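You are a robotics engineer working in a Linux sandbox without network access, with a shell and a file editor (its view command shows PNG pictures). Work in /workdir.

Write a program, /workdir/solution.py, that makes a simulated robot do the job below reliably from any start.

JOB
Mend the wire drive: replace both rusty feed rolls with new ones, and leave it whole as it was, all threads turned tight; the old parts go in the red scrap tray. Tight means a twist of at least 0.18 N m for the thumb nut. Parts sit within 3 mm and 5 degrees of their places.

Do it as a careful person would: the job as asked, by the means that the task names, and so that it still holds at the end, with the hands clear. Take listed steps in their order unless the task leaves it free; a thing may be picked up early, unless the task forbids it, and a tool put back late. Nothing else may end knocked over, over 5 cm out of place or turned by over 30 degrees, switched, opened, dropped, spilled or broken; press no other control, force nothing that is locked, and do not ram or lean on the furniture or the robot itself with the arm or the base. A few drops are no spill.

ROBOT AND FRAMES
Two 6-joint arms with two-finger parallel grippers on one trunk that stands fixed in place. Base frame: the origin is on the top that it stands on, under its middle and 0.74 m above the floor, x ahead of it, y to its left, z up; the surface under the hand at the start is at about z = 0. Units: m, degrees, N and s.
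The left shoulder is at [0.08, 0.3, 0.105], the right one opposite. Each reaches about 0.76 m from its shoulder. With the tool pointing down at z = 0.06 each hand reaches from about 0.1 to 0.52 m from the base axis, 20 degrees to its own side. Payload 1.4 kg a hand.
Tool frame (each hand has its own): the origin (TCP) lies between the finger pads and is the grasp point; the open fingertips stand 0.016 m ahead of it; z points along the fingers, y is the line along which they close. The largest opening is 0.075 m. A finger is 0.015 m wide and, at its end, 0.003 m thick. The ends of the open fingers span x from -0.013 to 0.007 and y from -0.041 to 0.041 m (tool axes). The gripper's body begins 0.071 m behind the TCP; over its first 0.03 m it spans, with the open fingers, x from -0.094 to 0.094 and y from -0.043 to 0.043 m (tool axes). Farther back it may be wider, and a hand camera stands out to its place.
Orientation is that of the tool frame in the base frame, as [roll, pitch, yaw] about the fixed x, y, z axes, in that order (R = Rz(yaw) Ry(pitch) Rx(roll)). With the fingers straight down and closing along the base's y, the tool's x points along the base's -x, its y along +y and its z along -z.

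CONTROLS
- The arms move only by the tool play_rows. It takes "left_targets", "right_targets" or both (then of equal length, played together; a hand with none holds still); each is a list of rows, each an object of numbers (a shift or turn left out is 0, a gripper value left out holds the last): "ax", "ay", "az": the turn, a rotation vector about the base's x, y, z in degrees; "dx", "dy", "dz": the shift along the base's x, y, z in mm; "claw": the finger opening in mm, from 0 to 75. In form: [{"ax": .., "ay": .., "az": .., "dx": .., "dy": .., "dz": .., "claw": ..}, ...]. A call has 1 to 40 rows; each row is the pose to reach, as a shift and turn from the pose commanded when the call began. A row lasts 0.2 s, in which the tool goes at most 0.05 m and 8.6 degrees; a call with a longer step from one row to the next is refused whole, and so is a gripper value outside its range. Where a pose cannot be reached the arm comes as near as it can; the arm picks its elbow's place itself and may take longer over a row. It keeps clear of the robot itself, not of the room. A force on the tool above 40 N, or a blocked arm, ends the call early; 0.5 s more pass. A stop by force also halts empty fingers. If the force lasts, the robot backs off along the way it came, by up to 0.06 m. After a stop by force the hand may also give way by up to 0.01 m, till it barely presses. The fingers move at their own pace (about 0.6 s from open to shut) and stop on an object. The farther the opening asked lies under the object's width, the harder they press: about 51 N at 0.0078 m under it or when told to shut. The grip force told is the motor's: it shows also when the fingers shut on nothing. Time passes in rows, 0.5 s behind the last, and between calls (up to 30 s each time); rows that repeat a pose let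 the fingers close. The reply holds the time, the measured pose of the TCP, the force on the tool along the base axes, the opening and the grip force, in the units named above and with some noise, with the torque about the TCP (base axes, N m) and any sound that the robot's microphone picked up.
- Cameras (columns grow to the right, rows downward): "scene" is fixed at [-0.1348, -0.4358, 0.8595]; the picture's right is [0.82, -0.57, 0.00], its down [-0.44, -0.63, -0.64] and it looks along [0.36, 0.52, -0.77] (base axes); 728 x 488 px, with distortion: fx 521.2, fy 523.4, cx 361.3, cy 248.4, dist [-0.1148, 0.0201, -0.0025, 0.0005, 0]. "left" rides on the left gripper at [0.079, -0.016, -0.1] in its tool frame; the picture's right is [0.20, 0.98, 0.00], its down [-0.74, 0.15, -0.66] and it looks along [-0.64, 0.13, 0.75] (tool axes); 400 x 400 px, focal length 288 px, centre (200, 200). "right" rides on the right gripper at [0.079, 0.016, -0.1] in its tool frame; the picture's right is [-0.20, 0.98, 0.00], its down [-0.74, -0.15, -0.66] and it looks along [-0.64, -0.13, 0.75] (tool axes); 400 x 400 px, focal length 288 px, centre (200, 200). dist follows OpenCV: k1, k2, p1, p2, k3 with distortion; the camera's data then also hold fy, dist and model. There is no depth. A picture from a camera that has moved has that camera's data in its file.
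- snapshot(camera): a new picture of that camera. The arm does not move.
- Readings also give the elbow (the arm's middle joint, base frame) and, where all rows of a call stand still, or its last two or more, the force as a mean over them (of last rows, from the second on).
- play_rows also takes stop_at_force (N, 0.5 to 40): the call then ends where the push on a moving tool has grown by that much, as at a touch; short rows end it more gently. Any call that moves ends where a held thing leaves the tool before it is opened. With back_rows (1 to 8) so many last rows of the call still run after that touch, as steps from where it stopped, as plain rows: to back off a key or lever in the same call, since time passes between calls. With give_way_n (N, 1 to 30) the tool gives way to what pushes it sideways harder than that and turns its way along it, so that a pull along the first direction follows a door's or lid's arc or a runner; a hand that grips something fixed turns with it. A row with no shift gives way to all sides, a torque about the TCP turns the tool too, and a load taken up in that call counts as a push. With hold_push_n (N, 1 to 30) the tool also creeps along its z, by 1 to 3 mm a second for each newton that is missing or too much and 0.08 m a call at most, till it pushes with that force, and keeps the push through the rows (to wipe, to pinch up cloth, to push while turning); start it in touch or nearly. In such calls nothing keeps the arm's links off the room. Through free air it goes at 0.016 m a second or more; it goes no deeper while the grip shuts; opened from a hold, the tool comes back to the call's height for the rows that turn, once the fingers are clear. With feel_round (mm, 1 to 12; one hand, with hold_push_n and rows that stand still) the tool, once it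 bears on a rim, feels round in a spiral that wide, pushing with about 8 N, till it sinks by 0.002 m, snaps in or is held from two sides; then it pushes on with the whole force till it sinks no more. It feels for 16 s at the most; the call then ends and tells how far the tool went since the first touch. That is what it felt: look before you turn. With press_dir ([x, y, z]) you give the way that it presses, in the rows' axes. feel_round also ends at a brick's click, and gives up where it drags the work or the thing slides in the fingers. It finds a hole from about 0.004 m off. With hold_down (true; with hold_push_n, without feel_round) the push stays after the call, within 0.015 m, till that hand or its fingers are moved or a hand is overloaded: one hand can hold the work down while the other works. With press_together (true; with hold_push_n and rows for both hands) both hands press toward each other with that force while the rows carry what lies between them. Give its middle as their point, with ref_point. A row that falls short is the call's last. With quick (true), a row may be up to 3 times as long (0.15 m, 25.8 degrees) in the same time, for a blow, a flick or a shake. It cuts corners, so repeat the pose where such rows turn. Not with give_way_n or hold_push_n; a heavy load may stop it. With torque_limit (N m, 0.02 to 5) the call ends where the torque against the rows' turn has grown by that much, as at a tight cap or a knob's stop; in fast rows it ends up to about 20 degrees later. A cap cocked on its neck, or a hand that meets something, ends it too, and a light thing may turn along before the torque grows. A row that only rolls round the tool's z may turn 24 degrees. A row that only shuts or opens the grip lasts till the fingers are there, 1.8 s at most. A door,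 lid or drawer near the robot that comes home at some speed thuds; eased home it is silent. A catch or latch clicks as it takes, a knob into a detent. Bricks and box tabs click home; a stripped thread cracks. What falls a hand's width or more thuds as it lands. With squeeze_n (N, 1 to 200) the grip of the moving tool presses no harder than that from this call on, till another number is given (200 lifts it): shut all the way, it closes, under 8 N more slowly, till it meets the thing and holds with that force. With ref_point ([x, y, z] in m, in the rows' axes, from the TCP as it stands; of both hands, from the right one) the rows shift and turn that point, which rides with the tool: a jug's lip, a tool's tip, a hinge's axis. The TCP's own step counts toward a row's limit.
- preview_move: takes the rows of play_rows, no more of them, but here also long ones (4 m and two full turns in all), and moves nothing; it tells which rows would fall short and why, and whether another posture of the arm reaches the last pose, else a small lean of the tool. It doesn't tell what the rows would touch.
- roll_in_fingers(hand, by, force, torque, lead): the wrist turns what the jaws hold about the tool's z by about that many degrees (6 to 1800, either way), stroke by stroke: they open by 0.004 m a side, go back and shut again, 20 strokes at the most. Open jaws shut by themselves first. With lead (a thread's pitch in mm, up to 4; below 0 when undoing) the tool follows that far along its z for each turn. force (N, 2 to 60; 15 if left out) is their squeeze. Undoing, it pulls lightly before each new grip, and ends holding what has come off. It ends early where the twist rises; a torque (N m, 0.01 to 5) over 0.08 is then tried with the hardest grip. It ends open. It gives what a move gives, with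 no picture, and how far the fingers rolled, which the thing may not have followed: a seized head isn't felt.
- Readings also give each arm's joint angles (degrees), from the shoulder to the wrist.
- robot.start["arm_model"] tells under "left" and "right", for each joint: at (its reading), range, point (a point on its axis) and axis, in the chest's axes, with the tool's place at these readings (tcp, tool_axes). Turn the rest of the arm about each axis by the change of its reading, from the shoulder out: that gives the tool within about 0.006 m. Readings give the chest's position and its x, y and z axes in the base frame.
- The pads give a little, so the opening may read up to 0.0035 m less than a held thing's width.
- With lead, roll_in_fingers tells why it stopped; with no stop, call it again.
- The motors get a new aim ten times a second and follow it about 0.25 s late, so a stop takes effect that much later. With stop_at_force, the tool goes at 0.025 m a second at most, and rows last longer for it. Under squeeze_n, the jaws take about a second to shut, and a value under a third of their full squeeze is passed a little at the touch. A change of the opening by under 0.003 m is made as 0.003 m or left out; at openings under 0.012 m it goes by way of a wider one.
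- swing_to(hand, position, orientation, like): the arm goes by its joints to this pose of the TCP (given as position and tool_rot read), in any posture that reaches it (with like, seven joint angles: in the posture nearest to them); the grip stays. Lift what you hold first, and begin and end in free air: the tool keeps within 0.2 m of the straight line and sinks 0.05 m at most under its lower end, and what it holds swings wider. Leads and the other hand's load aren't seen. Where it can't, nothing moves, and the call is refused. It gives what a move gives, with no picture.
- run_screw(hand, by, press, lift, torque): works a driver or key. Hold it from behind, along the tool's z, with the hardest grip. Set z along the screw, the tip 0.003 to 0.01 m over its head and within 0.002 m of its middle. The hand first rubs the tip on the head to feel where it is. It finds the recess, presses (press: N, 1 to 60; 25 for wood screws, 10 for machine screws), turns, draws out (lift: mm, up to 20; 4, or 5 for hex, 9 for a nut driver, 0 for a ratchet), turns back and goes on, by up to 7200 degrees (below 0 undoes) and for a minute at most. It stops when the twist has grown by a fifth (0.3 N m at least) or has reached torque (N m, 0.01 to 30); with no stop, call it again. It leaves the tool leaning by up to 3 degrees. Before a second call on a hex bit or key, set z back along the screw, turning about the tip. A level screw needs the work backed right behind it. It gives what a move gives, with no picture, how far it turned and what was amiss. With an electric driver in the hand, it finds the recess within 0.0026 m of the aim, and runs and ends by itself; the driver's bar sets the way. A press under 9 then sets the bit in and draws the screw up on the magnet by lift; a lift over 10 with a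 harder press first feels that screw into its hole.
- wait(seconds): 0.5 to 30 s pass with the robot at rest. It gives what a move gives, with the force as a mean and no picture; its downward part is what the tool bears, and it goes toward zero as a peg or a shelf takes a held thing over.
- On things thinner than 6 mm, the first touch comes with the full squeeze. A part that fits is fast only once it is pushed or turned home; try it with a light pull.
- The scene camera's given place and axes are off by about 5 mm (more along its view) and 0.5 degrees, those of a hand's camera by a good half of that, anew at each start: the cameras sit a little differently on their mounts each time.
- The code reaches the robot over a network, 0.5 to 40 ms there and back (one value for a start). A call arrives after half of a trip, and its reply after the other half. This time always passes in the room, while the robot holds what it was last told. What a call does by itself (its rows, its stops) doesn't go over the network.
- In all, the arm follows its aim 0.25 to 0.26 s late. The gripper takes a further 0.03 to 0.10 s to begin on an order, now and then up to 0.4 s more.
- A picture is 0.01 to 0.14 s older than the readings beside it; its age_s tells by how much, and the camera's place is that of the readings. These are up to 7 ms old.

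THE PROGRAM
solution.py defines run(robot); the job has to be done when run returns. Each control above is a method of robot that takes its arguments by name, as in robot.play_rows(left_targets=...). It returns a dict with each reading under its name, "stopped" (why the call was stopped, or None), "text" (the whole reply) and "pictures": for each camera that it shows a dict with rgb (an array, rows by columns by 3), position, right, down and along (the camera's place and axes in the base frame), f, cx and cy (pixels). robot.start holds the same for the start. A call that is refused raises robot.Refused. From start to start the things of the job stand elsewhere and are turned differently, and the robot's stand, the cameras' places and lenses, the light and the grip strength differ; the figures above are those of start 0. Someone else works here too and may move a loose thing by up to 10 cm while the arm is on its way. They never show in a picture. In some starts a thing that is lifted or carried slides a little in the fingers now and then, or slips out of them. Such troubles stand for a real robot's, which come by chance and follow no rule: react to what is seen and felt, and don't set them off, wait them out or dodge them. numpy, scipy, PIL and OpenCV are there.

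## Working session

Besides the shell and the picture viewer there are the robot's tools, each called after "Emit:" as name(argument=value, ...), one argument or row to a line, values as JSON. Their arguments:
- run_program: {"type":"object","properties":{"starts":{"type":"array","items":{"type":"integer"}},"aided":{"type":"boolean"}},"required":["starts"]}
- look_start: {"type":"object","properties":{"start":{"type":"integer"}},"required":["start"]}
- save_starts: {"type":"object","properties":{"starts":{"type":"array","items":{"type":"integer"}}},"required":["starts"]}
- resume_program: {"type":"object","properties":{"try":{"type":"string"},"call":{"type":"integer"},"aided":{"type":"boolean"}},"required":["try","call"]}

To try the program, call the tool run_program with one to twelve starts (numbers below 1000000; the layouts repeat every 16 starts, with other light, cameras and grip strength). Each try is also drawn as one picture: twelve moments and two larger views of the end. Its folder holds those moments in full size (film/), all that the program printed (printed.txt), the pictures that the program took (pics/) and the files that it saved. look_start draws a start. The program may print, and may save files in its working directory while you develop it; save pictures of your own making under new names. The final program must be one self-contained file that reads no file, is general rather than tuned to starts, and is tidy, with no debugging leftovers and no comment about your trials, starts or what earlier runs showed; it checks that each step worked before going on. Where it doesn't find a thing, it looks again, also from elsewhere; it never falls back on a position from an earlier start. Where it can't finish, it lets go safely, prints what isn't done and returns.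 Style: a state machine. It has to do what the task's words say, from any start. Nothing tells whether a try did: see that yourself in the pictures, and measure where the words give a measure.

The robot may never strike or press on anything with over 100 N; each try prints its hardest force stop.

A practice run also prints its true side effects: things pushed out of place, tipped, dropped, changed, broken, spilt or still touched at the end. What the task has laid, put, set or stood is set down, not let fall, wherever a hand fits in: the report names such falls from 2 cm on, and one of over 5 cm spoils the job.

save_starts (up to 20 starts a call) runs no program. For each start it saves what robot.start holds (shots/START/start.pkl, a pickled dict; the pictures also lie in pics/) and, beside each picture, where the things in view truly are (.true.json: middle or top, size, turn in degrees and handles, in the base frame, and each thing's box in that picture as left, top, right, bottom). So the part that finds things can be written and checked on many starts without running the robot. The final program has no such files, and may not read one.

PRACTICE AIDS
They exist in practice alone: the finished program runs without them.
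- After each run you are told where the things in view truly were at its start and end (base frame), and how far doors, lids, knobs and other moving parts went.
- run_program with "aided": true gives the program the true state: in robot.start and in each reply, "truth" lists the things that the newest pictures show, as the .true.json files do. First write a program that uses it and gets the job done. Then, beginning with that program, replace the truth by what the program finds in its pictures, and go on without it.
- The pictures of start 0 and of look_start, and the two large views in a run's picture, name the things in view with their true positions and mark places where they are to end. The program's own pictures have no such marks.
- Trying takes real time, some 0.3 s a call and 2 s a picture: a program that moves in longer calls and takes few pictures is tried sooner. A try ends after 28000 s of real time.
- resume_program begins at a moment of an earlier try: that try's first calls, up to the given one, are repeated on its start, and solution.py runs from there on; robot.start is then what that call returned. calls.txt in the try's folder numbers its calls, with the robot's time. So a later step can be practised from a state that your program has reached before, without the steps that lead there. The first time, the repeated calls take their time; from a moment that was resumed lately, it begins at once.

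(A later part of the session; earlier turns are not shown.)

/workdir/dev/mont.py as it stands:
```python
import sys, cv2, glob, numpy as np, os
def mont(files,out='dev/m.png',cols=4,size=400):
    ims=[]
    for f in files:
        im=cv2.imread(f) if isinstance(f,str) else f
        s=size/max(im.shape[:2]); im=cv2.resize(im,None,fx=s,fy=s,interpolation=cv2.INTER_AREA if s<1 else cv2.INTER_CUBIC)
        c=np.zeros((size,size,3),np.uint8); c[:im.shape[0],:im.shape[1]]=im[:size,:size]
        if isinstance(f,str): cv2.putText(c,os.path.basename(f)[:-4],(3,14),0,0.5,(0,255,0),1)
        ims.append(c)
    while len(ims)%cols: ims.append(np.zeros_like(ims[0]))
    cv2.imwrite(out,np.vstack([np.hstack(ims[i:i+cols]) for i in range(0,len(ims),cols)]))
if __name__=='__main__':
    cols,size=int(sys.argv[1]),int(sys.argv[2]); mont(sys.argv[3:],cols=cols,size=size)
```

```bash
cd /workdir && cat src/20_vision.py src/30_hand.py
```

```text
# ---------------------------------------------------------------------------
# Pictures, and fitting solids to them
# ---------------------------------------------------------------------------

class Picture:
    """A camera picture.  Its colours are reckoned against the grey of the bench."""

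    def __init__(self, data):
        self.rgb = np.asarray(data["rgb"], np.float32)
        self.size = self.rgb.shape[1::-1]
        self.focal = np.array([data["f"], data.get("fy", data["f"])], float)
        self.centre = np.array([data["cx"], data["cy"]], float) - 0.5
        self.dist = np.asarray(data.get("dist", np.zeros(5)), float)
        self.given = pose(data["position"], np.c_[data["right"], data["down"], data["along"]])
        self.free = np.ones(self.rgb.shape[:2], bool)
        self.balance()

    def balance(self):
        logs = np.log(cv2.GaussianBlur(self.rgb, (0, 0), 0.8) + 8)
        tint = np.dstack([logs[..., 0] - logs[..., 1], logs[..., :2].mean(2) - logs[..., 2]])
        bright = logs.mean(2)
        greyish = self.free & (np.abs(tint).max(2) < 0.3) & (bright > np.log(60))
        if greyish.sum() < 500:
            grey = np.full(3, np.log(125.0))
        else:
            grey = np.median(logs[greyish], axis=0)
        self.look = self.channels(logs - grey)
        self.shade = self.channels(cv2.GaussianBlur(self.rgb, (0, 0), 0.6) / np.exp(grey))
        self.odds_cache = {}

    @staticmethod
    def channels(c):
        return np.stack([c.mean(-1), c[..., 0] - c[..., 1], c[..., :2].mean(-1) - c[..., 2]],
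                        -1).astype(np.float32)

    def project(self, points):
        """Pixels of points that are given in the camera's frame."""
        xy = points[..., :2] / np.maximum(points[..., 2:], 1e-3)
        if self.dist.any():
            k1, k2, p1, p2, k3 = self.dist
            x, y = xy[..., 0], xy[..., 1]
            r2 = np.minimum(x * x + y * y, 2.0)
            k = 1 + r2 * (k1 + r2 * (k2 + r2 * k3))
            xy = np.stack([x * k + 2 * p1 * x * y + p2 * (r2 + 2 * x * x),
                           y * k + p1 * (r2 + 2 * y * y) + 2 * p2 * x * y], -1)
        return xy * self.focal + self.centre

    def rays(self, pixels):
        xy = (np.asarray(pixels, float).reshape(-1, 2) - self.centre) / self.focal
        if self.dist.any():
            xy = cv2.undistortPoints(xy[:, None], np.eye(3), self.dist)[:, 0]
        return np.c_[xy, np.ones(len(xy))]

    def read(self, image, pixels, outside=0.0):
        at = np.asarray(pixels, np.float32).reshape(-1, np.shape(pixels)[-2], 2)
        values = cv2.remap(image, at, None, cv2.INTER_LINEAR, borderValue=(outside,) * 4)
        return values.reshape(np.shape(pixels)[:-1] + image.shape[2:])

    def shows(self, pixels):
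        return self.read(self.free.astype(np.float32), pixels) > 0.99

    def share(self, material):
        """For each pixel, how surely it has that material's colour (0 to 1)."""
        bright, red, yellow = np.moveaxis(self.look, -1, 0)
        chroma = np.hypot(red, yellow)

        def over(value, limit, soft):
            return 0.5 + 0.5 * np.tanh((value - limit) / soft)

        if material in TINTS:
            least, stray = TINTS[material]
            off_hue = np.abs(wrap(np.degrees(np.arctan2(yellow, red)) - heading(LOOKS[material, 1:])))
            return over(chroma, least, least / 4) * over(-off_hue, -stray, stray / 3)
        if material == BLACK:
            return over(-bright, 0.55, 0.2) * over(-chroma, -0.22, 0.08)
        return over(bright, -0.55, 0.2) * over(-chroma, -0.25, 0.08)

    def odds(self, material, blur):
        """A blurred map of how much each pixel speaks for the material."""
        material = GREY if material == STEEL else material
        if (material, blur) not in self.odds_cache:
            share = self.share(material)
            usual = np.clip(share[self.free].mean(), 0.1, 0.7)
            odds = np.where(self.free, share - usual, 0).astype(np.float32)
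            self.odds_cache[material, blur] = cv2.GaussianBlur(odds, (0, 0), blur)
        return self.odds_cache[material, blur]


def twist_map(T):
    """Carries a small motion from a frame into the frame in which that frame has pose T."""
    A = np.zeros((6, 6))
    A[:3, :3] = A[3:, 3:] = T[:3, :3]
    A[:3, 3:] = np.cross(T[:3, 3], T[:3, :3].T).T
    return A


def spread(shift_mm, turn_degrees, at=None):
    """The covariance of a pose, from its deviations along and about the axes of the frame at."""
    sigma = np.r_[np.ones(3) * shift_mm * MM, np.ones(3) * np.radians(turn_degrees)]
    A = np.eye(6) if at is None else twist_map(at)
    return A @ np.diag(sigma ** 2) @ A.T


def colour_probes(picture, solids, T, hiding):
    """For each material: points of the model that should show it (weight > 0) or not (< 0)."""
    own = placed(solids, T)
    corners = np.vstack([s.outline(np.zeros(3), 0.01)[0] for s in own])
    pixels = picture.project(corners[corners[:, 2] > 0.02])
    if not len(pixels):
        return []
    margin = 0.15 * np.ptp(np.clip(pixels, 0, picture.size), axis=0).max() + 2
    low = np.maximum(pixels.min(0) - margin, -60)
    high = np.minimum(pixels.max(0) + margin, np.array(picture.size) + 60)
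    if (high - low < 4).any():
        return []
    step = np.sqrt(np.prod(high - low) / 5000)
    grid = np.stack(np.meshgrid(*(np.arange(a, b, step) for a, b in zip(low, high))), -1)
    rays = picture.rays(grid)
    depth, index, _ = cast(own + list(hiding), np.zeros(3), rays)
    inside = (index >= 0) & (index < len(own))
    if not inside.any():
        return []
    distance, nearest = ndimage.distance_transform_edt(~inside.reshape(grid.shape[:2]), return_indices=True)
    depth = depth.reshape(grid.shape[:2])[tuple(nearest)].ravel()
    around = np.flatnonzero((index < 0) & (distance.ravel() * step < margin))
    random = np.random.default_rng(0)
    probes = []
    for material in {s.material for s in solids if s.weight > 0}:
        on = np.flatnonzero(np.isin(index, [i for i, s in enumerate(solids) if s.material == material]))
        if len(on) < 4:
            continue
        groups = [(on, 1.0)] + ([(around, -0.7)] if material != STEEL and len(around) else [])
        for group, sign in groups:
            group = random.permutation(group)[:150]
            probes.append((material, apply(inv(T), rays[group] * depth[group, None]), sign * np.sqrt(len(on))))
    return probes


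def search_pose(picture, solids, T, cov, hiding, seed):
    """A coarse pose in the camera's frame: the one near T whose surfaces meet the right colours."""
    random = np.random.default_rng(seed)
    root = np.linalg.cholesky(cov)
    mean, scatter = np.zeros(6), 1.2 * np.eye(6)
    for blurs in ((6, 5, 4), (3, 2, 1.5, 1.5)):
        probes = colour_probes(picture, solids, T @ small(root @ mean), hiding)
        for blur in blurs if probes else ():
            draws = mean + random.standard_normal((700, 6)) @ scatter.T
            motions = draws @ root.T
            axes, origins = T[:3, :3] @ turn(motions[:, 3:]), apply(T, motions[:, :3])
            score = np.zeros(len(draws))
            for material, points, weight in probes:
                pixels = picture.project(points @ axes.transpose(0, 2, 1) + origins[:, None])
                score += weight * picture.read(picture.odds(material, blur), pixels).mean(1)
            score = score / sum(abs(p[2]) for p in probes) - 0.001 * (draws ** 2).sum(1)
            best = draws[np.argsort(-score)[:35]]
            mean = best.mean(0)
            scatter = np.linalg.cholesky(1.5 * np.cov(best.T) + 0.1 * scatter @ scatter.T)
    return T @ small(root @ mean)


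class Edges:
    """Model points on visible edges, each with the places across it where the picture has one."""

    def __init__(self, picture, points, normals, change, weight, reach):
        self.points, self.normals, self.weight = points, normals, weight
        self.alike = ~change.any(1)
        self.pixels = picture.project(points)
        self.offsets = np.arange(-reach - 1.0, reach + 1.01, 0.5)
        line = self.pixels[:, None] + self.offsets[:, None] * normals[:, None]
        sideways = normals[:, None, ::-1] * [1, -1]
        profile = sum(picture.read(picture.shade, line + k * sideways) for k in (-1, 0, 1)) / 3
        slope = profile[:, 4:] - profile[:, :-4]
        known = np.abs(change).sum(1) > 0
        strength = np.where(known[:, None], np.einsum("nsc,nc->ns", slope, unit(change)),
                            np.abs(slope[..., 0]))
        shown = picture.shows(line)
        strength = np.where(shown[:, 4:] & shown[:, :-4], strength, np.nan)
        before, at, after = strength[:, :-2], strength[:, 1:-1], strength[:, 2:]
        peak = (at > before) & (at >= after) & (at > 0.04)
        between = np.where(peak, 0.5 * (before - after) / np.where(peak, before - 2 * at + after, 1), 0)
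        self.found = self.offsets[3:-3] + 0.5 * between
        usual = np.where(known, np.clip(0.25 * np.linalg.norm(change, axis=1), 0.08, 0.2), 0.1)
        self.vote = np.where(peak, at ** 2 / (at ** 2 + usual[:, None] ** 2), 0)
        self.vote *= np.where(peak, at / np.where(peak, at, 1e-6).max(1, keepdims=True), 0) ** 0.5

    def match(self, picture, points, sigma):
        """How far the found edges lie from the points (pixels), and how surely they are theirs."""
        moved = ((picture.project(points) - self.pixels) * self.normals).sum(1)
        miss = self.found - moved[:, None]
        vote = self.vote * np.exp(-0.5 * (miss / sigma) ** 2)
        total = vote.sum(1)
        return (vote * miss).sum(1) / np.maximum(total, 1e-9), total / (total + 0.15)

    def slopes(self, picture, points):
        """How each point moves across its edge with a small motion in the camera's frame."""
        n = self.normals * picture.focal / points[:, 2:]
        along = np.c_[n, -(n * points[:, :2]).sum(1) / points[:, 2]]
        return np.c_[along, np.cross(points, along)]


def shade_of(look):
    bright, red, yellow = np.moveaxis(look, -1, 0)
    green = bright - (red - yellow + red / 2) / 3
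    logs = np.stack([green + red, green, green + red / 2 - yellow], -1)
    return Picture.channels(np.exp(logs)) * [0.7, 1, 1]


def find_edges(picture, solids, hiding, reach):
    """The visible edges of solids that are given in the camera's frame."""
    scene = list(solids) + list(hiding)
    parts = []
    for i, solid in enumerate(solids):
        if solid.weight > 0:
            step = 4.0 * max(solid.frame[2, 3], 0.08) / picture.focal[0]
            points, tangents, edge = solid.outline(np.zeros(3), step)
            parts.append((points, tangents, np.full(len(points), i), edge))
    points, tangents, owner, edge = (np.concatenate(p) for p in zip(*parts))
    pixels = picture.project(points)
    along = picture.project(points + 1e-4 * tangents) - pixels
    lengthwise = np.linalg.norm(along, axis=1) * points[:, 2] / (1e-4 * picture.focal[0])
    normals = unit(along)[:, ::-1] * [1, -1]
    keep = np.flatnonzero((points[:, 2] > 0.03) & picture.shows(pixels) & (lengthwise > 0.2))
    points, owner, pixels, normals = points[keep], owner[keep], pixels[keep], normals[keep]
    if len(points) < 8:
        return None
    materials = np.array([s.material for s in scene] + [GREY])
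    weights = np.array([s.weight for s in scene] + [1.0])
    sides = [cast(scene, np.zeros(3), picture.rays(pixels + k * normals)) for k in (-1.3, 1.3)]
    (_, first, first_face), (_, second, second_face) = sides
    in_view = cast(scene, np.zeros(3), points / points[:, 2:])[0] > points[:, 2] - 0.6 * MM
    visible = (in_view & ((first == owner) | (second == owner))
               & ((first != second) | (first_face != second_face)))
    change = shade_of(LOOKS[materials[second]]) - shade_of(LOOKS[materials[first]])
    change[np.linalg.norm(change, axis=1) < 0.15] = 0
    alike = ~change.any(1)
    weight = weights[owner] * np.where(alike, 0.4, 1.0)
    use = visible & ~(alike & (materials[owner] == BLACK))
    if use.sum() < 8:
        return None
    edges = Edges(picture, points[use], normals[use], change[use], weight[use], reach)
    edges.owner = owner[use]
    return edges


class Fit:
    """A pose in the camera's frame, with what the picture tells of it (info) and how well it agrees."""

    def __init__(self, T, info=None, agreement=0.0, count=0):
        self.T, self.agreement, self.count = T, agreement, count
        self.info = np.zeros((6, 6)) if info is None else info


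def settle(picture, edges, T, guess, cov, sigmas):
    """Moves T till the model's edges lie on the picture's; cov is that of the guess, in its frame."""
    prior = np.linalg.inv(cov)
    own = apply(inv(T), edges.points)
    for sigma in sigmas:
        points = apply(T, own)
        miss, sure = edges.match(picture, points, sigma)
        J = edges.slopes(picture, points) @ twist_map(T)
        weighted = J * (sure * edges.weight)[:, None] / (1.0 + 0.5 * sigma) ** 2
        info = weighted.T @ J
        step = np.linalg.solve(info + prior, weighted.T @ miss - prior @ unsmall(inv(guess) @ T))
        T = T @ small(step)
    sure = edges.match(picture, apply(T, own), 1.0)[1]
    told = edges.weight * ~edges.alike
    return Fit(T, info, float(sure @ told / max(told.sum(), 1e-9)), float(sure @ told))


def fit_pose(picture, solids, guess, cov, hiding=(), searches=1):
    """Fits the solids to the picture.  guess is their pose in the camera's frame."""
    fits = []
    for attempt in range(searches + 1):
        fit = Fit(search_pose(picture, solids, guess, cov, hiding, attempt) if attempt else guess)
        for reach, sigmas in ((10, (5, 4, 3, 2.5)), (6, (2.5, 2, 1.5, 1.2)), (4, (1.2, 1, 0.8, 0.8))):
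            edges = find_edges(picture, placed(solids, fit.T), hiding, reach)
            if edges is None:
                fit = Fit(fit.T)
                break
            fit = settle(picture, edges, fit.T, guess, cov, sigmas)
        fits.append(fit)
        if attempt and max(f.agreement for f in fits) > 0.72:
            break
    return max(fits, key=lambda f: f.agreement * np.sqrt(f.count))


def patches(picture, camera, kind, height):
    """Patches of the kind's colour and about its size, as poses on a level plane, the largest first."""
    shown = (picture.share(kind.colour) > 0.5) & picture.free
    labels, count = ndimage.label(ndimage.binary_dilation(shown, iterations=2))
    longest = np.ptp(kind.hull[:, :2], axis=0).max()
    found = []
    for label, window in enumerate(ndimage.find_objects(labels), 1):
        rows, columns = np.nonzero((labels[window] == label) & shown[window])
        if len(rows) < 10:
            continue
        rays = picture.rays(np.c_[columns + window[1].start, rows + window[0].start]) @ camera[:3, :3].T
        if (unit(rays)[:, 2] > -0.15).any():
            continue
        depth = (height - camera[2, 3]) / rays[:, 2]
        points = camera[:3, 3] + rays * depth[:, None]
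        area = np.sum((depth / picture.focal[0]) ** 2 / -rays[:, 2])
        middle, sides, angle = cv2.minAreaRect(points[:, :2].astype(np.float32))
        if 0.45 * longest < max(sides) < 1.25 * longest + 0.02 and area > 0.05 * longest ** 2 and on_bench(middle):
            found.append((area, pose([*middle, height - kind.top], turn_z(angle + 90 * (sides[0] > sides[1])))))
    return [T for _, T in sorted(found, key=lambda f: -f[0])]


# ---------------------------------------------------------------------------
# The gripper, as its own camera sees it
# ---------------------------------------------------------------------------

# Outline of a finger in the tool frame (mm; y from the finger's inner face outward).
FINGER = np.array([[-46.94, 2.01, -32.0], [-17.94, 0.19, 1.15], [-4.6, 0.0, 14.95],
                   [6.06, 1.78, 19.64], [6.01, 7.71, -12.46], [6.48, 17.9, -38.0]])
FINGER_SAMPLES = (20, 5, 2, 9, 14)
FINGER_SHADOW = np.array([[-60.0, 1.0, -47.0], [-17.9, 0.2, 1.2], [-4.6, 0.0, 15.0], [5.0, 1.8, 17.0],
                          [6.0, 7.7, -12.5], [7.0, 33.0, -60.0], [-60.0, 33.0, -71.0]])
BODY_EDGE = np.array([[-20.0, 150.0, -51.0], [-20.0, -150.0, -51.0]])


def nominal_mount(side):
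    """The hand camera's pose in the tool frame, as drawn."""
    s = 1 if side == "left" else -1
    axes = [[s * 0.203, -0.7385, -0.643], [0.9792, s * 0.153, s * 0.1333], [0.0, -0.6567, 0.7542]]
    return pose([0.0787, -s * 0.0164, -0.1003], Rotation.from_matrix(axes).as_matrix())


def finger_points(outline, sign, opening):
    return outline * [1, sign, 1] * MM + [0, sign * opening / 2, 0]


def measure_mount(picture, side, opening):
    """The camera's true pose in the tool frame, from the outlines of the open fingers."""
    points, tangents = [], []
    for sign in (1, -1):
        corners = finger_points(FINGER, sign, opening)
        for a, b, n in zip(corners, corners[1:], FINGER_SAMPLES):
            points.append(a + np.outer((np.arange(n) + 0.8) / (n + 0.6), b - a))
            tangents.append(np.tile(unit(b - a) * sign, (n, 1)))
    points, tangents = np.vstack(points), np.vstack(tangents)
    guess, cov = inv(nominal_mount(side)), spread(2.5, 0.4, nominal_mount(side))
    fit = Fit(guess)
    for reach, sigmas in ((24, (12, 10, 8, 6, 5, 4)), (10, (4, 3, 3, 2)), (6, (1.5, 1, 1))):
        seen = apply(fit.T, points)
        along = picture.project(seen + 1e-4 * tangents @ fit.T[:3, :3].T) - picture.project(seen)
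        edges = Edges(picture, seen, unit(along)[:, ::-1] * [1, -1], np.tile([0.5, 0, 0], (len(seen), 1)),
                      np.ones(len(seen)), reach)
        fit = settle(picture, edges, fit.T, guess, cov, sigmas)
    return inv(fit.T), fit.agreement


def mask_gripper(picture, mount, opening):
    """Takes the pixels that show the gripper itself out of the picture."""
    covered = np.zeros(picture.free.shape, np.uint8)

    def pixels(points):
        return picture.project(apply(inv(mount), points))

    shapes = [pixels(finger_points(FINGER_SHADOW, sign, opening)) for sign in (1, -1)]
    edge = pixels(BODY_EDGE * MM)
    shapes.append(np.vstack([edge, edge[::-1] + [0, 400]]))
    for shape in shapes:
        cv2.fillPoly(covered, [np.round(shape).astype(np.int32)], 1)
    picture.free = cv2.dilate(covered, np.ones((7, 7), np.uint8)) == 0
    picture.balance()


# The finger's sections (mm): z, least x, thickness.
FINGER_SECTIONS = ((16, -4, 3), (8, -12, 4), (0, -19, 5), (-12, -30, 8), (-25, -41, 13), (-38, -56, 20),
                   (-46, -68, 31), (-52, -92, 32), (-64, -92, 32))
PINCH = np.array([-2.0, 0.0, 10.0]) * MM
TIP_CORNERS = np.array([[5.0, 0.0, 16.0], [-4.0, 0.0, 16.0]]) * MM


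def hand_hull(mount, opening):
    """Points all over the hand, in the tool frame."""
    half = opening / MM / 2
    points = [(x, s * y, z) for z, least, thickness in FINGER_SECTIONS for s in (1, -1)
              for x in np.linspace(least, 5.5, 2 + int(-least / 22)) for y in (half, half + thickness)]
    points += [(x, y, z) for x in (-92, -44, 5) for y in (-47, 0, 47) for z in (-56, -75)]
    points += [(-44 + 45 * np.cos(a), 35 * np.sin(a), z) for a in np.arange(8) * np.pi / 4 for z in (-100, -140, -180)]
    camera = mount[:3, 3] / MM + [6, 0, -8]
    points += [camera + [x, y, z] for x in (-17, 17) for y in (-15, 15) for z in (-17, 17)]
    points += [camera * [k, k, 1] for k in (0.2, 0.45, 0.7)]
    return np.array(points, float) * MM


def downward(yaw, lean=0.0):
    """Tool axes with the fingers down, pointing by lean toward the heading yaw, away from the camera."""
    return turn_z(yaw) @ turn([0, -np.radians(lean), 0]) @ np.diag([-1.0, 1.0, -1.0])


def grasp(kind, yaw, lean):
    """The tool's pose in the frame of a thing that it grips."""
    axes = downward(yaw, lean)
    height = kind.tips_at - ((TIP_CORNERS - PINCH) @ axes.T)[:, 2].min()
    return pose(height * UP - axes @ PINCH, axes)
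```

```bash
cd /workdir && cat src/40_arm.py src/45_plan.py
```

```text
# ---------------------------------------------------------------------------
# The arms
# ---------------------------------------------------------------------------

class Trouble(Exception):
    """A step did not work; the job looks at the state of things and goes on from there."""


class Chain:
    """An arm's kinematics, for many postures at once."""

    def __init__(self, model, chest):
        self.used = [i for i, (low, high) in enumerate(model["range"]) if high > low]
        self.home = np.radians(model["at"])[self.used]
        self.limits = np.radians(model["range"])[self.used].T
        self.points = apply(chest, np.array(model["point"])[self.used])
        self.axes = unit(np.array(model["axis"])[self.used]) @ chest[:3, :3].T
        self.tool = chest @ pose(model["tcp"], Rotation.from_matrix(np.transpose(model["tool_axes"])).as_matrix())

    def forward(self, postures):
        """The tool poses, and for each joint the motion that it gives to the base's origin."""
        T = np.tile(np.eye(4), (len(postures), 1, 1))
        twists = np.zeros((len(postures), 6, len(self.used)))
        for i, (point, axis) in enumerate(zip(self.points, self.axes)):
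            twists[:, 3:, i] = T[:, :3, :3] @ axis
            twists[:, :3, i] = np.cross(T[:, :3, :3] @ point + T[:, :3, 3], twists[:, 3:, i])
            step = np.tile(np.eye(4), (len(postures), 1, 1))
            step[:, :3, :3] = turn(np.outer(postures[:, i] - self.home[i], axis))
            step[:, :3, 3] = point - step[:, :3, :3] @ point
            T = T @ step
        return T @ self.tool, twists

    def solve(self, goals, seed, limits):
        """The postures nearest to the goals, place before direction, and by how much they miss (m)."""
        postures = np.clip(np.broadcast_to(seed, (len(goals), len(self.used))), *limits)
        for weight in [0.2] * 14 + [0.02] * 8:
            T, twists = self.forward(postures)
            error = np.c_[goals[:, :3, 3] - T[:, :3, 3],
                          weight * rotvec(goals[:, :3, :3] @ T[:, :3, :3].transpose(0, 2, 1))]
            miss = np.linalg.norm(error * ([1] * 3 + [0.1 / weight] * 3), axis=1)
            if miss.max() < 1e-5:
                break
            J = np.concatenate([twists[:, :3] + np.cross(twists[:, 3:], T[:, :3, 3:], axis=1),
                                weight * twists[:, 3:]], axis=1)
            pull = np.einsum("nij,ni->nj", J, error)
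            stuck = (postures <= limits[0]) & (pull < 0) | (postures >= limits[1]) & (pull > 0)
            J = J * ~stuck[:, None]
            step = np.linalg.solve(J.transpose(0, 2, 1) @ J + (0.02 * weight) ** 2 * np.eye(J.shape[2]),
                                   (pull * ~stuck)[..., None])[..., 0]
            step /= np.maximum(1, np.abs(step).max(1, keepdims=True) / 0.5)
            postures = np.clip(postures + step, *limits)
        return postures, miss


def between(a, b, shift_step, turn_step=7.0):
    """The poses after a, up to b, on the straight way."""
    shift, spin = b[:3, 3] - a[:3, 3], rotvec(b[:3, :3] @ a[:3, :3].T)
    n = int(max(1, np.ceil(np.linalg.norm(shift) / shift_step), np.ceil(np.degrees(np.linalg.norm(spin)) / turn_step)))
    return [pose(a[:3, 3] + k / n * shift, turn(k / n * spin) @ a[:3, :3]) for k in range(1, n + 1)]


class Arm:
    """One arm.  Its poses are true ones: the motors' readings with the joints' errors taken out."""

    def __init__(self, robot, side):
        start = robot.start
        self.robot, self.side = robot, side
        self.chain = Chain(start["arm_model"][side], pose(start["chest position"], np.transpose(start["chest axes"])))
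        self.foot = flat(self.chain.points[0])
        self.mount = nominal_mount(side)
        self.offsets = np.zeros(6)
        self.held, self.grip = None, None
        self.take_in(start)
        self.forget_aim()

    def take_in(self, reply):
        self.reply = reply
        rpy = reply[self.side + "_tool_rot"]
        self.reading = pose(reply[self.side + "_position"], Rotation.from_euler("xyz", rpy, degrees=True).as_matrix())
        told = np.radians(reply[self.side + "_joint angles"])[self.chain.used]
        self.joints = self.chain.solve(self.reading[None], told, [told - 0.1, told + 0.1])[0][0]
        self.width = reply[self.side + "_width"]

    def forget_aim(self):
        self.aim, self.wanted, self.trim = self.reading, self.joints, np.zeros(6)

    @property
    def posture(self):
        return self.joints + self.offsets

    @property
    def pose(self):
        return self.chain.forward(self.posture[None])[0][0]

    @property
    def goal(self):
        """Where the tool was last sent."""
        return self.chain.forward((self.wanted + self.offsets)[None])[0][0]

    @property
    def lag(self):
        return self.pose[:3, 3] - self.goal[:3, 3]

    @property
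    def camera(self):
        return self.pose @ self.mount

    def solve(self, goals, seed=None, margin=0.3):
        limits = self.chain.limits + self.offsets + np.radians([[margin], [-margin]])
        return self.chain.solve(np.asarray(goals), self.wanted + self.offsets if seed is None else seed, limits)

    def play(self, postures, claw=None, **options):
        """Moves through the postures.  False if the robot ended the move early."""
        wanted = np.asarray(postures) - self.offsets
        aims = [pose(T[:3, 3] + self.trim[:3], turn(self.trim[3:]) @ T[:3, :3]) for T in self.chain.forward(wanted)[0]]
        steps = [T for a, b in zip([self.aim] + aims, aims) for T in between(a, b, 0.048, 8.4)]
        for first in range(0, len(steps), 40):
            rows = []
            for T in steps[first:first + 40]:
                move = np.r_[(T[:3, 3] - self.aim[:3, 3]) / MM, np.degrees(rotvec(T[:3, :3] @ self.aim[:3, :3].T))]
                rows.append(dict(zip(("dx", "dy", "dz", "ax", "ay", "az"), move.tolist())))
                if claw is not None:
                    rows[-1]["claw"] = float(claw)
            self.take_in(self.robot.play_rows(**{self.side + "_targets": rows}, **options))
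            self.aim = T
            if self.reply["stopped"]:
                self.forget_aim()
                return False
        self.wanted = wanted[-1]
        return True

    def line(self, goal, step=0.02, **options):
        return self.play(self.solve(between(self.goal, goal, step))[0], **options)

    def shift(self, shift, step=0.01, **options):
        return self.line(shifted(self.goal, shift), step, **options)

    def stay(self, rows=1, **options):
        return self.play([self.wanted + self.offsets] * rows, **options)

    def correct(self, axes=(1, 1, 1, 1, 1, 1)):
        """Aims beyond the goal by what the soft joints still lack."""
        error = np.r_[-self.lag, rotvec(self.goal[:3, :3] @ self.pose[:3, :3].T)] * axes
        most = np.r_[[10 * MM] * 3, np.radians([3] * 3)]
        self.trim = np.clip(self.trim + 0.8 * error, -most, most)
        return max(np.linalg.norm(error[:3]), 0.05 * np.linalg.norm(error[3:]))

    def steady(self, tolerance=0.5 * MM, tries=6, axes=(1, 1, 1, 1, 1, 1)):
        for _ in range(tries):
            before = self.trim
            if self.correct(axes) < tolerance:
                self.trim = before
                return
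            self.stay()

    def picture(self):
        picture = Picture(self.robot.snapshot(camera=self.side)["pictures"][self.side])
        mask_gripper(picture, self.mount, self.width)
        return picture


class Calibration:
    """A Kalman filter for the drive's pose and for each arm's joint errors.

    A joint's error has a lasting part and a part that fades as the arm moves on.
    """

    LASTING = np.radians([2.0, 2.0, 2.0, 3.0, 2.5, 2.5])
    FADING = np.radians([0.15, 0.2, 0.25, 0.35, 0.3, 0.3])

    def __init__(self, arms):
        self.arms = arms
        self.drive = None
        self.errors = np.zeros(12 * len(arms))
        self.cov = np.diag(np.r_[np.zeros(6), np.tile(np.r_[self.LASTING, self.FADING], len(arms))] ** 2)
        self.last = [arm.joints for arm in arms]

    def suppose(self, drive, cov):
        self.drive = drive
        self.cov[:6], self.cov[:, :6] = 0, 0
        self.cov[:6, :6] = cov

    def fade(self, arm):
        k = self.arms.index(arm)
        fading = np.arange(6) + 12 * k + 12
        keep = 0.98 * np.exp(-np.linalg.norm(arm.joints - self.last[k]) / np.radians(80))
        self.last[k] = arm.joints
        self.errors[fading - 6] *= keep
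        self.cov[fading] *= keep
        self.cov[:, fading] *= keep
        self.cov[fading, fading] += (1 - keep ** 2) * self.FADING ** 2
        self.hand_out()

    def expect(self, arm):
        """The drive's pose in the arm's camera, its covariance, and how it hangs on the state."""
        first = 6 + 12 * self.arms.index(arm)
        H = np.zeros((6, len(self.cov)))
        H[:, :6] = np.eye(6)
        H[:, first:first + 12] = np.tile(-twist_map(inv(self.drive)) @ arm.chain.forward(arm.posture[None])[1][0], 2)
        return inv(arm.camera) @ self.drive, H @ self.cov @ H.T, H

    def learn(self, arm, fit):
        before = np.zeros(len(self.cov))
        for _ in range(3):
            guess, cov, H = self.expect(arm)
            gain = self.cov @ H.T @ np.linalg.solve(np.eye(6) + fit.info @ cov, fit.info)
            change = gain @ (unsmall(inv(guess) @ fit.T) + H @ before)
            self.drive = self.drive @ small((change - before)[:6])
            self.errors += (change - before)[6:]
            before = change
            self.hand_out()
        self.cov = self.cov - gain @ H @ self.cov
        self.cov = (self.cov + self.cov.T) / 2

    def hand_out(self):
        for arm, errors in zip(self.arms, self.errors.reshape(-1, 2, 6)):
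            arm.offsets = errors.sum(0)


# ---------------------------------------------------------------------------
# Planning
# ---------------------------------------------------------------------------

def clearance(poses, hull, obstacles):
    """For each tool pose: the least room left beyond what is needed, and how cramped it is."""
    points = hull @ poses[:, :3, :3].transpose(0, 2, 1) + poses[:, None, :3, 3]
    needed = 0.06 * np.maximum(np.linalg.norm(hull - PINCH, axis=1) - 0.025, 0)
    room = np.where(hull[:, 2] < -0.03, points[..., 2], 1.0)
    low, high = points.min((0, 1)), points.max((0, 1))
    for solid in obstacles:
        middle = solid.frame[:3, 3]
        near = np.linalg.norm(solid.size) + 0.06
        if gap(np.clip(middle, low, high), middle) < near and low[2] < middle[2] + near:
            room = np.minimum(room, solid.distance(points))
    room = room - needed
    return room.min(1), np.exp(-np.maximum(room, -0.01) / (0.003 + needed)).max(1)


def rate(arm, goals, hull, obstacles, lift=0.025):
    """The cost of each tool pose as a place to work and to rise from (inf if it won't do), and its posture."""
    goals = np.asarray(goals)
    postures, miss = arm.solve(goals, arm.chain.home)
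    raised = goals + np.pad(lift * UP[:, None], ((0, 1), (3, 0)))
    raised_miss = arm.solve(raised, postures)[1]
    cost = np.full(len(goals), np.inf)
    fits = np.flatnonzero((miss < 0.3 * MM) & (raised_miss < 12 * MM))
    if len(fits):
        room, cramped = clearance(goals[fits], hull, obstacles)
        joints = np.degrees(postures[fits] - arm.offsets)
        spare = np.minimum(joints - np.degrees(arm.chain.limits[0]), np.degrees(arm.chain.limits[1]) - joints)
        strain = np.exp(-spare / 4).sum(1) + (joints[:, 5] / 200) ** 2 + ((joints[:, 4] - 90) / 100) ** 2
        reach = np.linalg.norm((goals[fits, :3, 3] - arm.foot)[:, :2], axis=1)
        cost[fits] = np.where(room > 0, 4 * cramped + strain + raised_miss[fits] / 0.005 + (reach / 0.6) ** 4, np.inf)
    return cost, postures


def swing(a, b):
    n = int(np.ceil(np.degrees(np.abs(b - a).max()) / 6)) + 1
    return np.linspace(a, b, n + 1)[1:]


def find_way(arm, posture, hull, obstacles):
    """Postures that lead to the given one: up, round by the joints, and down."""
    start = arm.wanted + arm.offsets
    ends = arm.chain.forward(np.array([start, posture]))[0]

    def climb(k, height):
        rise = max(0.0, height - ends[k][2, 3])
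        seed = (start, posture)[k]
        return np.vstack([seed, arm.solve(between(ends[k], shifted(ends[k], rise * UP), 0.02), seed)[0]])

    best = (np.inf, None)
    allowed = min(0.0, clearance(ends, hull, obstacles)[0].min() - 2 * MM)
    for height in (0.0, 0.07, 0.11, 0.15, 0.18, 0.21, 0.24):
        up, down = climb(0, height), climb(1, height)[::-1]
        turned = np.r_[up[-1, :5], down[0, 5]], np.r_[down[0, :5], up[-1, 5]]
        for via in (None,) + turned:
            across = swing(up[-1], down[0]) if via is None else np.vstack([swing(up[-1], via), swing(via, down[0])])
            way = np.vstack([up[1:], across, down[1:]])
            poses = arm.chain.forward(way)[0]
            room = clearance(poses, hull, obstacles + [BENCH])[0]
            travel = np.linalg.norm(np.diff(poses[:, :2, 3], axis=0, prepend=ends[:1, :2, 3]), axis=1)
            travel += 0.1 * np.abs(np.diff(way[:, 5], prepend=start[5]))
            cost = 0.002 * len(way) + 30 * travel @ np.exp(-np.maximum(room, -0.02) / 0.008)
            if room.min() > allowed and cost < best[0]:
                best = (cost, way)
    if best[1] is None:
        raise Trouble("no free way for the %s hand" % arm.side)
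    return best[1]
```

```bash
cd /workdir && cat dev/lib.py dev/dbg.py dev/x1.py dev/mk.sh dev/ba.py
```

```text
import pickle,sys,glob,time,os
for f in sorted(glob.glob('/workdir/src/[0-4]*.py')): exec(compile(open(f).read(),f,'exec'))
np.set_printoptions(precision=2,suppress=True,linewidth=200)
exec(open('/workdir/dev/mont.py').read().split("if __name__")[0])
def reading(r,side): return pose(r[side+'_position'],Rotation.from_euler('xyz',r[side+'_tool_rot'],degrees=True).as_matrix())
def shots(run):
    L=pickle.load(open(f'/workdir/runs/{run}/log.pkl','rb')); out=[]
    for tag,r,k in L:
        if 'left_position' in r: last=r
        if tag=='snap' and k['side']!='scene': out.append((k['side'],r,last))
    return out
def mmdeg(v): return np.array(v)*np.r_[[1e3]*3,[57.296]*3]
def bgr(pic,s=2): return cv2.resize(pic.rgb[...,::-1].astype(np.uint8),None,fx=s,fy=s,interpolation=cv2.INTER_CUBIC)
def overlay(pic,solids,T,hiding=(),s=2,e=None):
    im=bgr(pic,s); im=(255*(im/255.)**0.7).astype(np.uint8)
    if e is None: e=find_edges(pic,placed(solids,T),hiding,4)
    if e is None: return im
    sure=e.match(pic,e.points,1.0)[1]
    for u,q,a in zip(e.pixels,sure,e.alike):
        cv2.circle(im,tuple(np.round(((u+0.5)*s-0.5)*4).astype(int)),4,((0,255,0) if q>0.5 else (0,0,255)) if not a else ((255,255,0) if q>0.5 else (255,0,255)),-1,cv2.LINE_AA,2)
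    return im
import pickle, os, time
np.set_printoptions(precision=2,suppress=True,linewidth=200)
LOG=[]
def mmdeg(v): return np.array(v)*np.r_[[1e3]*3,[57.296]*3]
class Spy:
    def __init__(s,robot):
        s.r=robot; s.start=robot.start; s.Refused=robot.Refused; s.last=robot.start; s.n=0; s.truth=robot.start.get('truth',[]); LOG.append(('start',robot.start,{}))
    def _c(s,name,**k):
        r=getattr(s.r,name)(**k); s.n+=1
        if name=='snapshot': LOG.append(('snap',r,{'side':k['camera'],'n':s.n}))
        else:
            LOG.append(('go',r,{'n':s.n,'k':k})); s.last=r
            ex=[l for l in r['text'].split('\n') if l and not l.startswith(('left_','right_','chest','t:','truth')) and 'joints allow' not in l]
            if ex or r['stopped']: print('   #%d'%s.n,'TXT',[e[:230] for e in ex],'STOP',r['stopped'])
        if 'truth' in r: s.truth=r['truth']
        return r
    def play_rows(s,**k): return s._c('play_rows',**k)
    def snapshot(s,**k): return s._c('snapshot',**k)
    def wait(s,**k): return s._c('wait',**k)
def dump(): pickle.dump(LOG,open('log.pkl','wb'))
def tr(robot,name): return [t for t in robot.truth if t['name']==name]
def downward(yaw,lean=0.0): return turn_z(yaw)@turn([0,-np.radians(lean),0])@np.diag([-1.,1,-1])
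def leaning(arm,p,dyaw,lean):
    az=heading(p-arm.foot); return turn_z(az)@turn([0,-np.radians(lean),0])@downward(dyaw)
def go(arm,T,claw=None):
    seed=arm.chain.home.copy(); q,miss=arm.solve([T],seed); q0=arm.wanted+arm.offsets
    n=int(np.ceil(np.degrees(np.abs(q[0]-q0).max())/7))+1
    if miss[0]>1e-3: print('miss',miss)
    arm.trim[:]=0
    arm.play(np.linspace(q0,q[0],n+1)[1:],claw=claw)
def view(arm,tgt,dyaw,lean,z):
    R=leaning(arm,tgt,dyaw,lean); cam=R@np.array([0.079,0,-0.1]); d=R@np.array([-0.37,0,0.93])
    return pose(tgt-(z+cam[2]-tgt[2])/-d[2]*d-cam,R)
FULL=DRIVE+sum([placed(OLD_ROLL,on_shaft(s,90))+placed(NUT,on_shaft(s,102)) for s in (1,-1)],[])
def look(cal,arm,model):
    pic=arm.picture(); cal.fade(arm); G,cov,H=cal.expect(arm); before=arm.pose; D0=cal.drive
    f=fit_pose(pic,model,G,cov+spread(1,0.3,inv(cal.drive)@arm.pose))
    if f.agreement>0.6: cal.learn(arm,f)
    print(arm.side,'ag %.2f %.0f'%(f.agreement,f.count),'jump',mmdeg(unsmall(inv(inv(D0)@before)@inv(cal.drive)@arm.pose)),'off',np.degrees(arm.offsets),'D',cal.drive[:3,3]*1e3)
def run(robot):
    robot=Spy(robot)
    L,R=arms=[Arm(robot,s) for s in ('left','right')]
    for a in arms: a.mount=measure_mount(Picture(robot.start['pictures'][a.side]),a.side,a.width)[0]
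    g=np.array(tr(robot,'roll guard')[0]['centre'])
    cal=Calibration(arms); cal.suppose(pose(flat(g)),spread(np.array([8,8,1.5]),np.array([0.1,0.1,3])))
    for a,sg in ((L,1),(R,-1)):
        go(a,pose([0.3,0.33*sg,0.2],downward(0,20)))
        for dyaw,lean,z in [(0,22,0.22),(50,15,0.185),(-50,15,0.185),(0,15,0.185)]:
            go(a,view(a,g+[0.025,0,0],dyaw,lean,z)); look(cal,a,FULL+placed(GUARD,GUARD_HOME))
        for k in range(5):
            print('  lag',a.lag*1e3,np.degrees(rotvec(a.goal[:3,:3]@a.pose[:3,:3].T)),a.trim[:3]*1e3); a.correct(); a.stay()
        for k in range(5):
            a.shift([0,0,-0.004]); print('  down lag',a.lag*1e3)
        look(cal,a,FULL+placed(GUARD,GUARD_HOME))
        a.shift([0,0,0.02])
        go(a,pose([0.3,0.33*sg,0.2],downward(0,20)))
    out=[]
    go(L,pose([0.27,0.16,0.25],downward(-90,50)))
    for yaw in (0,45,90,135,-45):
        go(R,pose([0.27,-0.17,0.15],downward(yaw,0))); L.picture(); out.append((robot.n,L.camera,R.pose,R.width)); robot.snapshot(camera='scene')
    pickle.dump(out,open('grip.pkl','wb'))
    dump()
#!/bin/bash
cd /workdir; cat src/[0-${2:-4}]*.py dev/dbg.py dev/$1.py > solution.py; python3 -c "import ast;ast.parse(open('/workdir/solution.py').read())"
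# generic bundle adjustment: views = list of dict(pic, model=lambda p: solids, T, G, cov, hiding)
def own_coords(solids,pts,owner):
    out=np.zeros((len(pts),4))
    for i in set(owner):
        s=solids[i]; m=owner==i; q=apply(inv(s.frame),pts[m])
        if s.is_box: out[m,:3]=q/s.size
        else:
            r=np.hypot(q[:,0],q[:,1]); bore=np.abs(r-s.size[1])<np.abs(r-s.size[0])
            out[m]=np.c_[q[:,0]/r,q[:,1]/r,q[:,2]/s.size[2],bore]
    return out
def rebuild(solids,c,owner):
    out=np.zeros((len(c),3))
    for i in set(owner):
        s=solids[i]; m=owner==i
        if s.is_box: q=c[m,:3]*s.size
        else:
            r=np.where(c[m,3]>0,s.size[1],s.size[0]); q=np.c_[c[m,0]*r,c[m,1]*r,c[m,2]*s.size[2]]
        out[m]=apply(s.frame,q)
    return out
def bundle(views,p,free,sigmas,prior=0.05):
    p=dict(p)
    for sg in sigmas:
        H=np.eye(len(free))*prior; g=np.zeros(len(free)); back=[]; ag=[]; cache={}
        for v in views:
            if v['key'] not in cache:
                cache[v['key']]=(v['model'](p),[v['model']({**p,k:p[k]+0.01}) for k in free])
            S,Sd=cache[v['key']]; T=v['T']; pic=v['pic']
            e=find_edges(pic,placed(S,T),v.get('hiding',()),int(2*sg+3))
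            if e is None: back.append(None); continue
            c=own_coords(S,apply(inv(T),e.points),e.owner); base=rebuild(S,c,e.owner)
            miss,sure=e.match(pic,e.points,sg); sl=e.slopes(pic,e.points); J=sl@twist_map(T)
            K=np.array([((sl[:,:3]@T[:3,:3])*(rebuild(s,c,e.owner)-base)).sum(1)/0.01 for s in Sd]).T
            w=sure*e.weight; A=np.linalg.inv(v['cov']); r=-A@unsmall(inv(v['G'])@T)+J.T@(w*miss)
            A=A+J.T@(J*w[:,None]); B=J.T@(K*w[:,None])
            H+=K.T@(K*w[:,None])-B.T@np.linalg.solve(A,B); g+=K.T@(w*miss)-B.T@np.linalg.solve(A,r); back.append((A,B,r))
            ag.append((w.sum()/e.weight.sum(),np.sqrt((w*miss**2).sum()/w.sum())))
        d=np.clip(np.linalg.solve(H,g),-2,2)
        for k,x in zip(free,d): p[k]+=x
        for v,b in zip(views,back):
            if b is not None: v['T']=v['T']@small(np.linalg.solve(b[0],b[2]-b[1]@d))
        print(sg,np.mean(ag,0),np.abs(d).max())
    sd=np.sqrt(np.diag(np.linalg.inv(H)))
    print(', '.join('%s=%.2f(%.2f)'%(k,p[k],s) for k,s in zip(free,sd)))
    return p
def mounts(start):
    d=pickle.load(open(f'/workdir/shots/{start}/start.pkl','rb'))
    return {s:measure_mount(Picture(d['pictures'][s]),s,d[s+'_width'])[0] for s in ('left','right')}
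def true_of(start,name):
    import json
    for f in glob.glob(f'/workdir/shots/{start}/pics/*.true.json'):
        d=json.load(open(f)); d=d if isinstance(d,list) else d.get('things',d)
        for t in d:
            if t['name']==name: return t
```

```bash
cd /workdir && ls runs && cat shots/0/pics/*scene*.true.json | head -100; python3 dev/mont.py 2 728 shots/0/pics/000_scene.png shots/2/pics/000_scene.png shots/9/pics/000_scene.png shots/4/pics/000_scene.png; cat dev/t10.py
```

```text
002_start0
003_start0
004_start0
005_start0
006_start0
007_start0
008_start0
011_start0
011_start1
011_start2
011_start3
011_start4
011_start8
012_start3
012_start4
{"time_s": 0.0, "things": [{"name": "new feed roll", "centre": [0.147, -0.223, 0.006], "size": [0.04, 0.04, 0.012], "yaw": -41.0, "tilt": 0, "foot_top_z": [0.0, 0.012], "box": [417, 403, 442, 426]}, {"name": "new feed roll", "centre": [0.163, -0.049, 0.006], "size": [0.04, 0.04, 0.012], "yaw": 6.0, "tilt": 0, "foot_top_z": [0.0, 0.012], "box": [366, 326, 387, 348]}, {"name": "roll guard", "centre": [0.238, 0.0, 0.111], "size": [0.176, 0.072, 0.066], "yaw": -90.0, "tilt": 0, "foot_top_z": [0.078, 0.144], "box": [351, 224, 442, 310]}, {"name": "scrap", "top": [0.32, 0.3, 0.004], "size": [0.144, 0.104], "yaw": -90.0}, {"name": "red scrap tray", "centre": [0.32, 0.3, 0.015], "size": [0.15, 0.11, 0.03], "yaw": -90.0, "tilt": 0, "foot_top_z": [0.0, 0.03], "box": [305, 160, 379, 224]}, {"name": "peg board", "centre": [0.25, -0.27, 0.01], "size": [0.15, 0.07, 0.02], "yaw": -90.0, "tilt": 0, "foot_top_z": [0.0, 0.02], "box": [449, 358, 541, 451]}, {"name": "leaflet", "centre": [0.625, 0.11, 0.133], "size": [0.42, 0.193, 0.265], "yaw": -100.0, "tilt": 0, "foot_top_z": [0.0, 0.265], "box": [415, 37, 613, 266]}]}exec(open('dev/lib.py').read())
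import json
def things(l):
    out={}
    for s in range(l,56,16):
      for f in glob.glob(f'/workdir/shots/{s}/pics/*.true.json'):
        d=json.load(open(f)); d=d if isinstance(d,list) else d.get('things',d)
        for t in [t for t in d if 'centre' in t]: out[(t['name'],tuple(np.round(t['centre'],2)))]=t
    return list(out.values())
class Rb: start=pickle.load(open('/workdir/shots/0/start.pkl','rb'))
arms=[Arm(Rb,s) for s in ('left','right')]
LE=(-15,0,10,20,30,40); YA=range(0,360,10)
for l in range(16):
    T=things(l); g=[t for t in T if t['name']=='roll guard'][0]; D=pose(flat(g['centre']))
    b=[t for t in T if t['name']=='peg board'][0]
    obs=placed(DRIVE,D)+MAST+[disc(60,s*300,60,0,350,BLACK) for s in (1,-1)]
    board=placed(BOARD.solids,pose(flat(b['centre']),turn_z(b['yaw']+90)))
    t0=time.time()
    for r in [t for t in T if t['name']=='new feed roll']:
        P=pose(np.array(r['centre'])-[0,0,0.006]); o=obs+(board if r['centre'][2]<0.007 else []); txt=''
        for a in arms:
            hull=hand_hull(a.mount,0.054)
            G=np.array([P@grasp(NEW_ROLL,y,le) for le in LE for y in YA]); c,q=rate(a,G,hull,o); c=c.reshape(len(LE),-1)
            room=clearance(G,hull,o)[0].reshape(c.shape)
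            if np.isfinite(c).any(): txt+=' | %s '%a.side[0]+' '.join('%d:%.1f(%d,%.0f)'%(le,c[i].min(),YA[c[i].argmin()],room[i,c[i].argmin()]*1e3) for i,le in enumerate(LE) if np.isfinite(c[i].min()))
        print(l,np.round(np.array(r['centre'])*1e3-D[:3,3]*1e3),txt)
    txt=''
    for sg in (1,-1):
      for a in arms:
        G=np.array([D@on_shaft(sg,90)@grasp(NEW_ROLL,y,le) for le in LE for y in YA]); c=rate(a,G,hand_hull(a.mount,0.054),obs+placed(OLD_ROLL.solids,D@on_shaft(-sg,90)))[0].reshape(len(LE),-1)
        txt+=' %+d%s '%(sg,a.side[0])+' '.join('%.1f'%x for x in c.min(1)[1:])
    if l in (0,5,7,11): print('    place',txt,'%.1fs'%(time.time()-t0))
```

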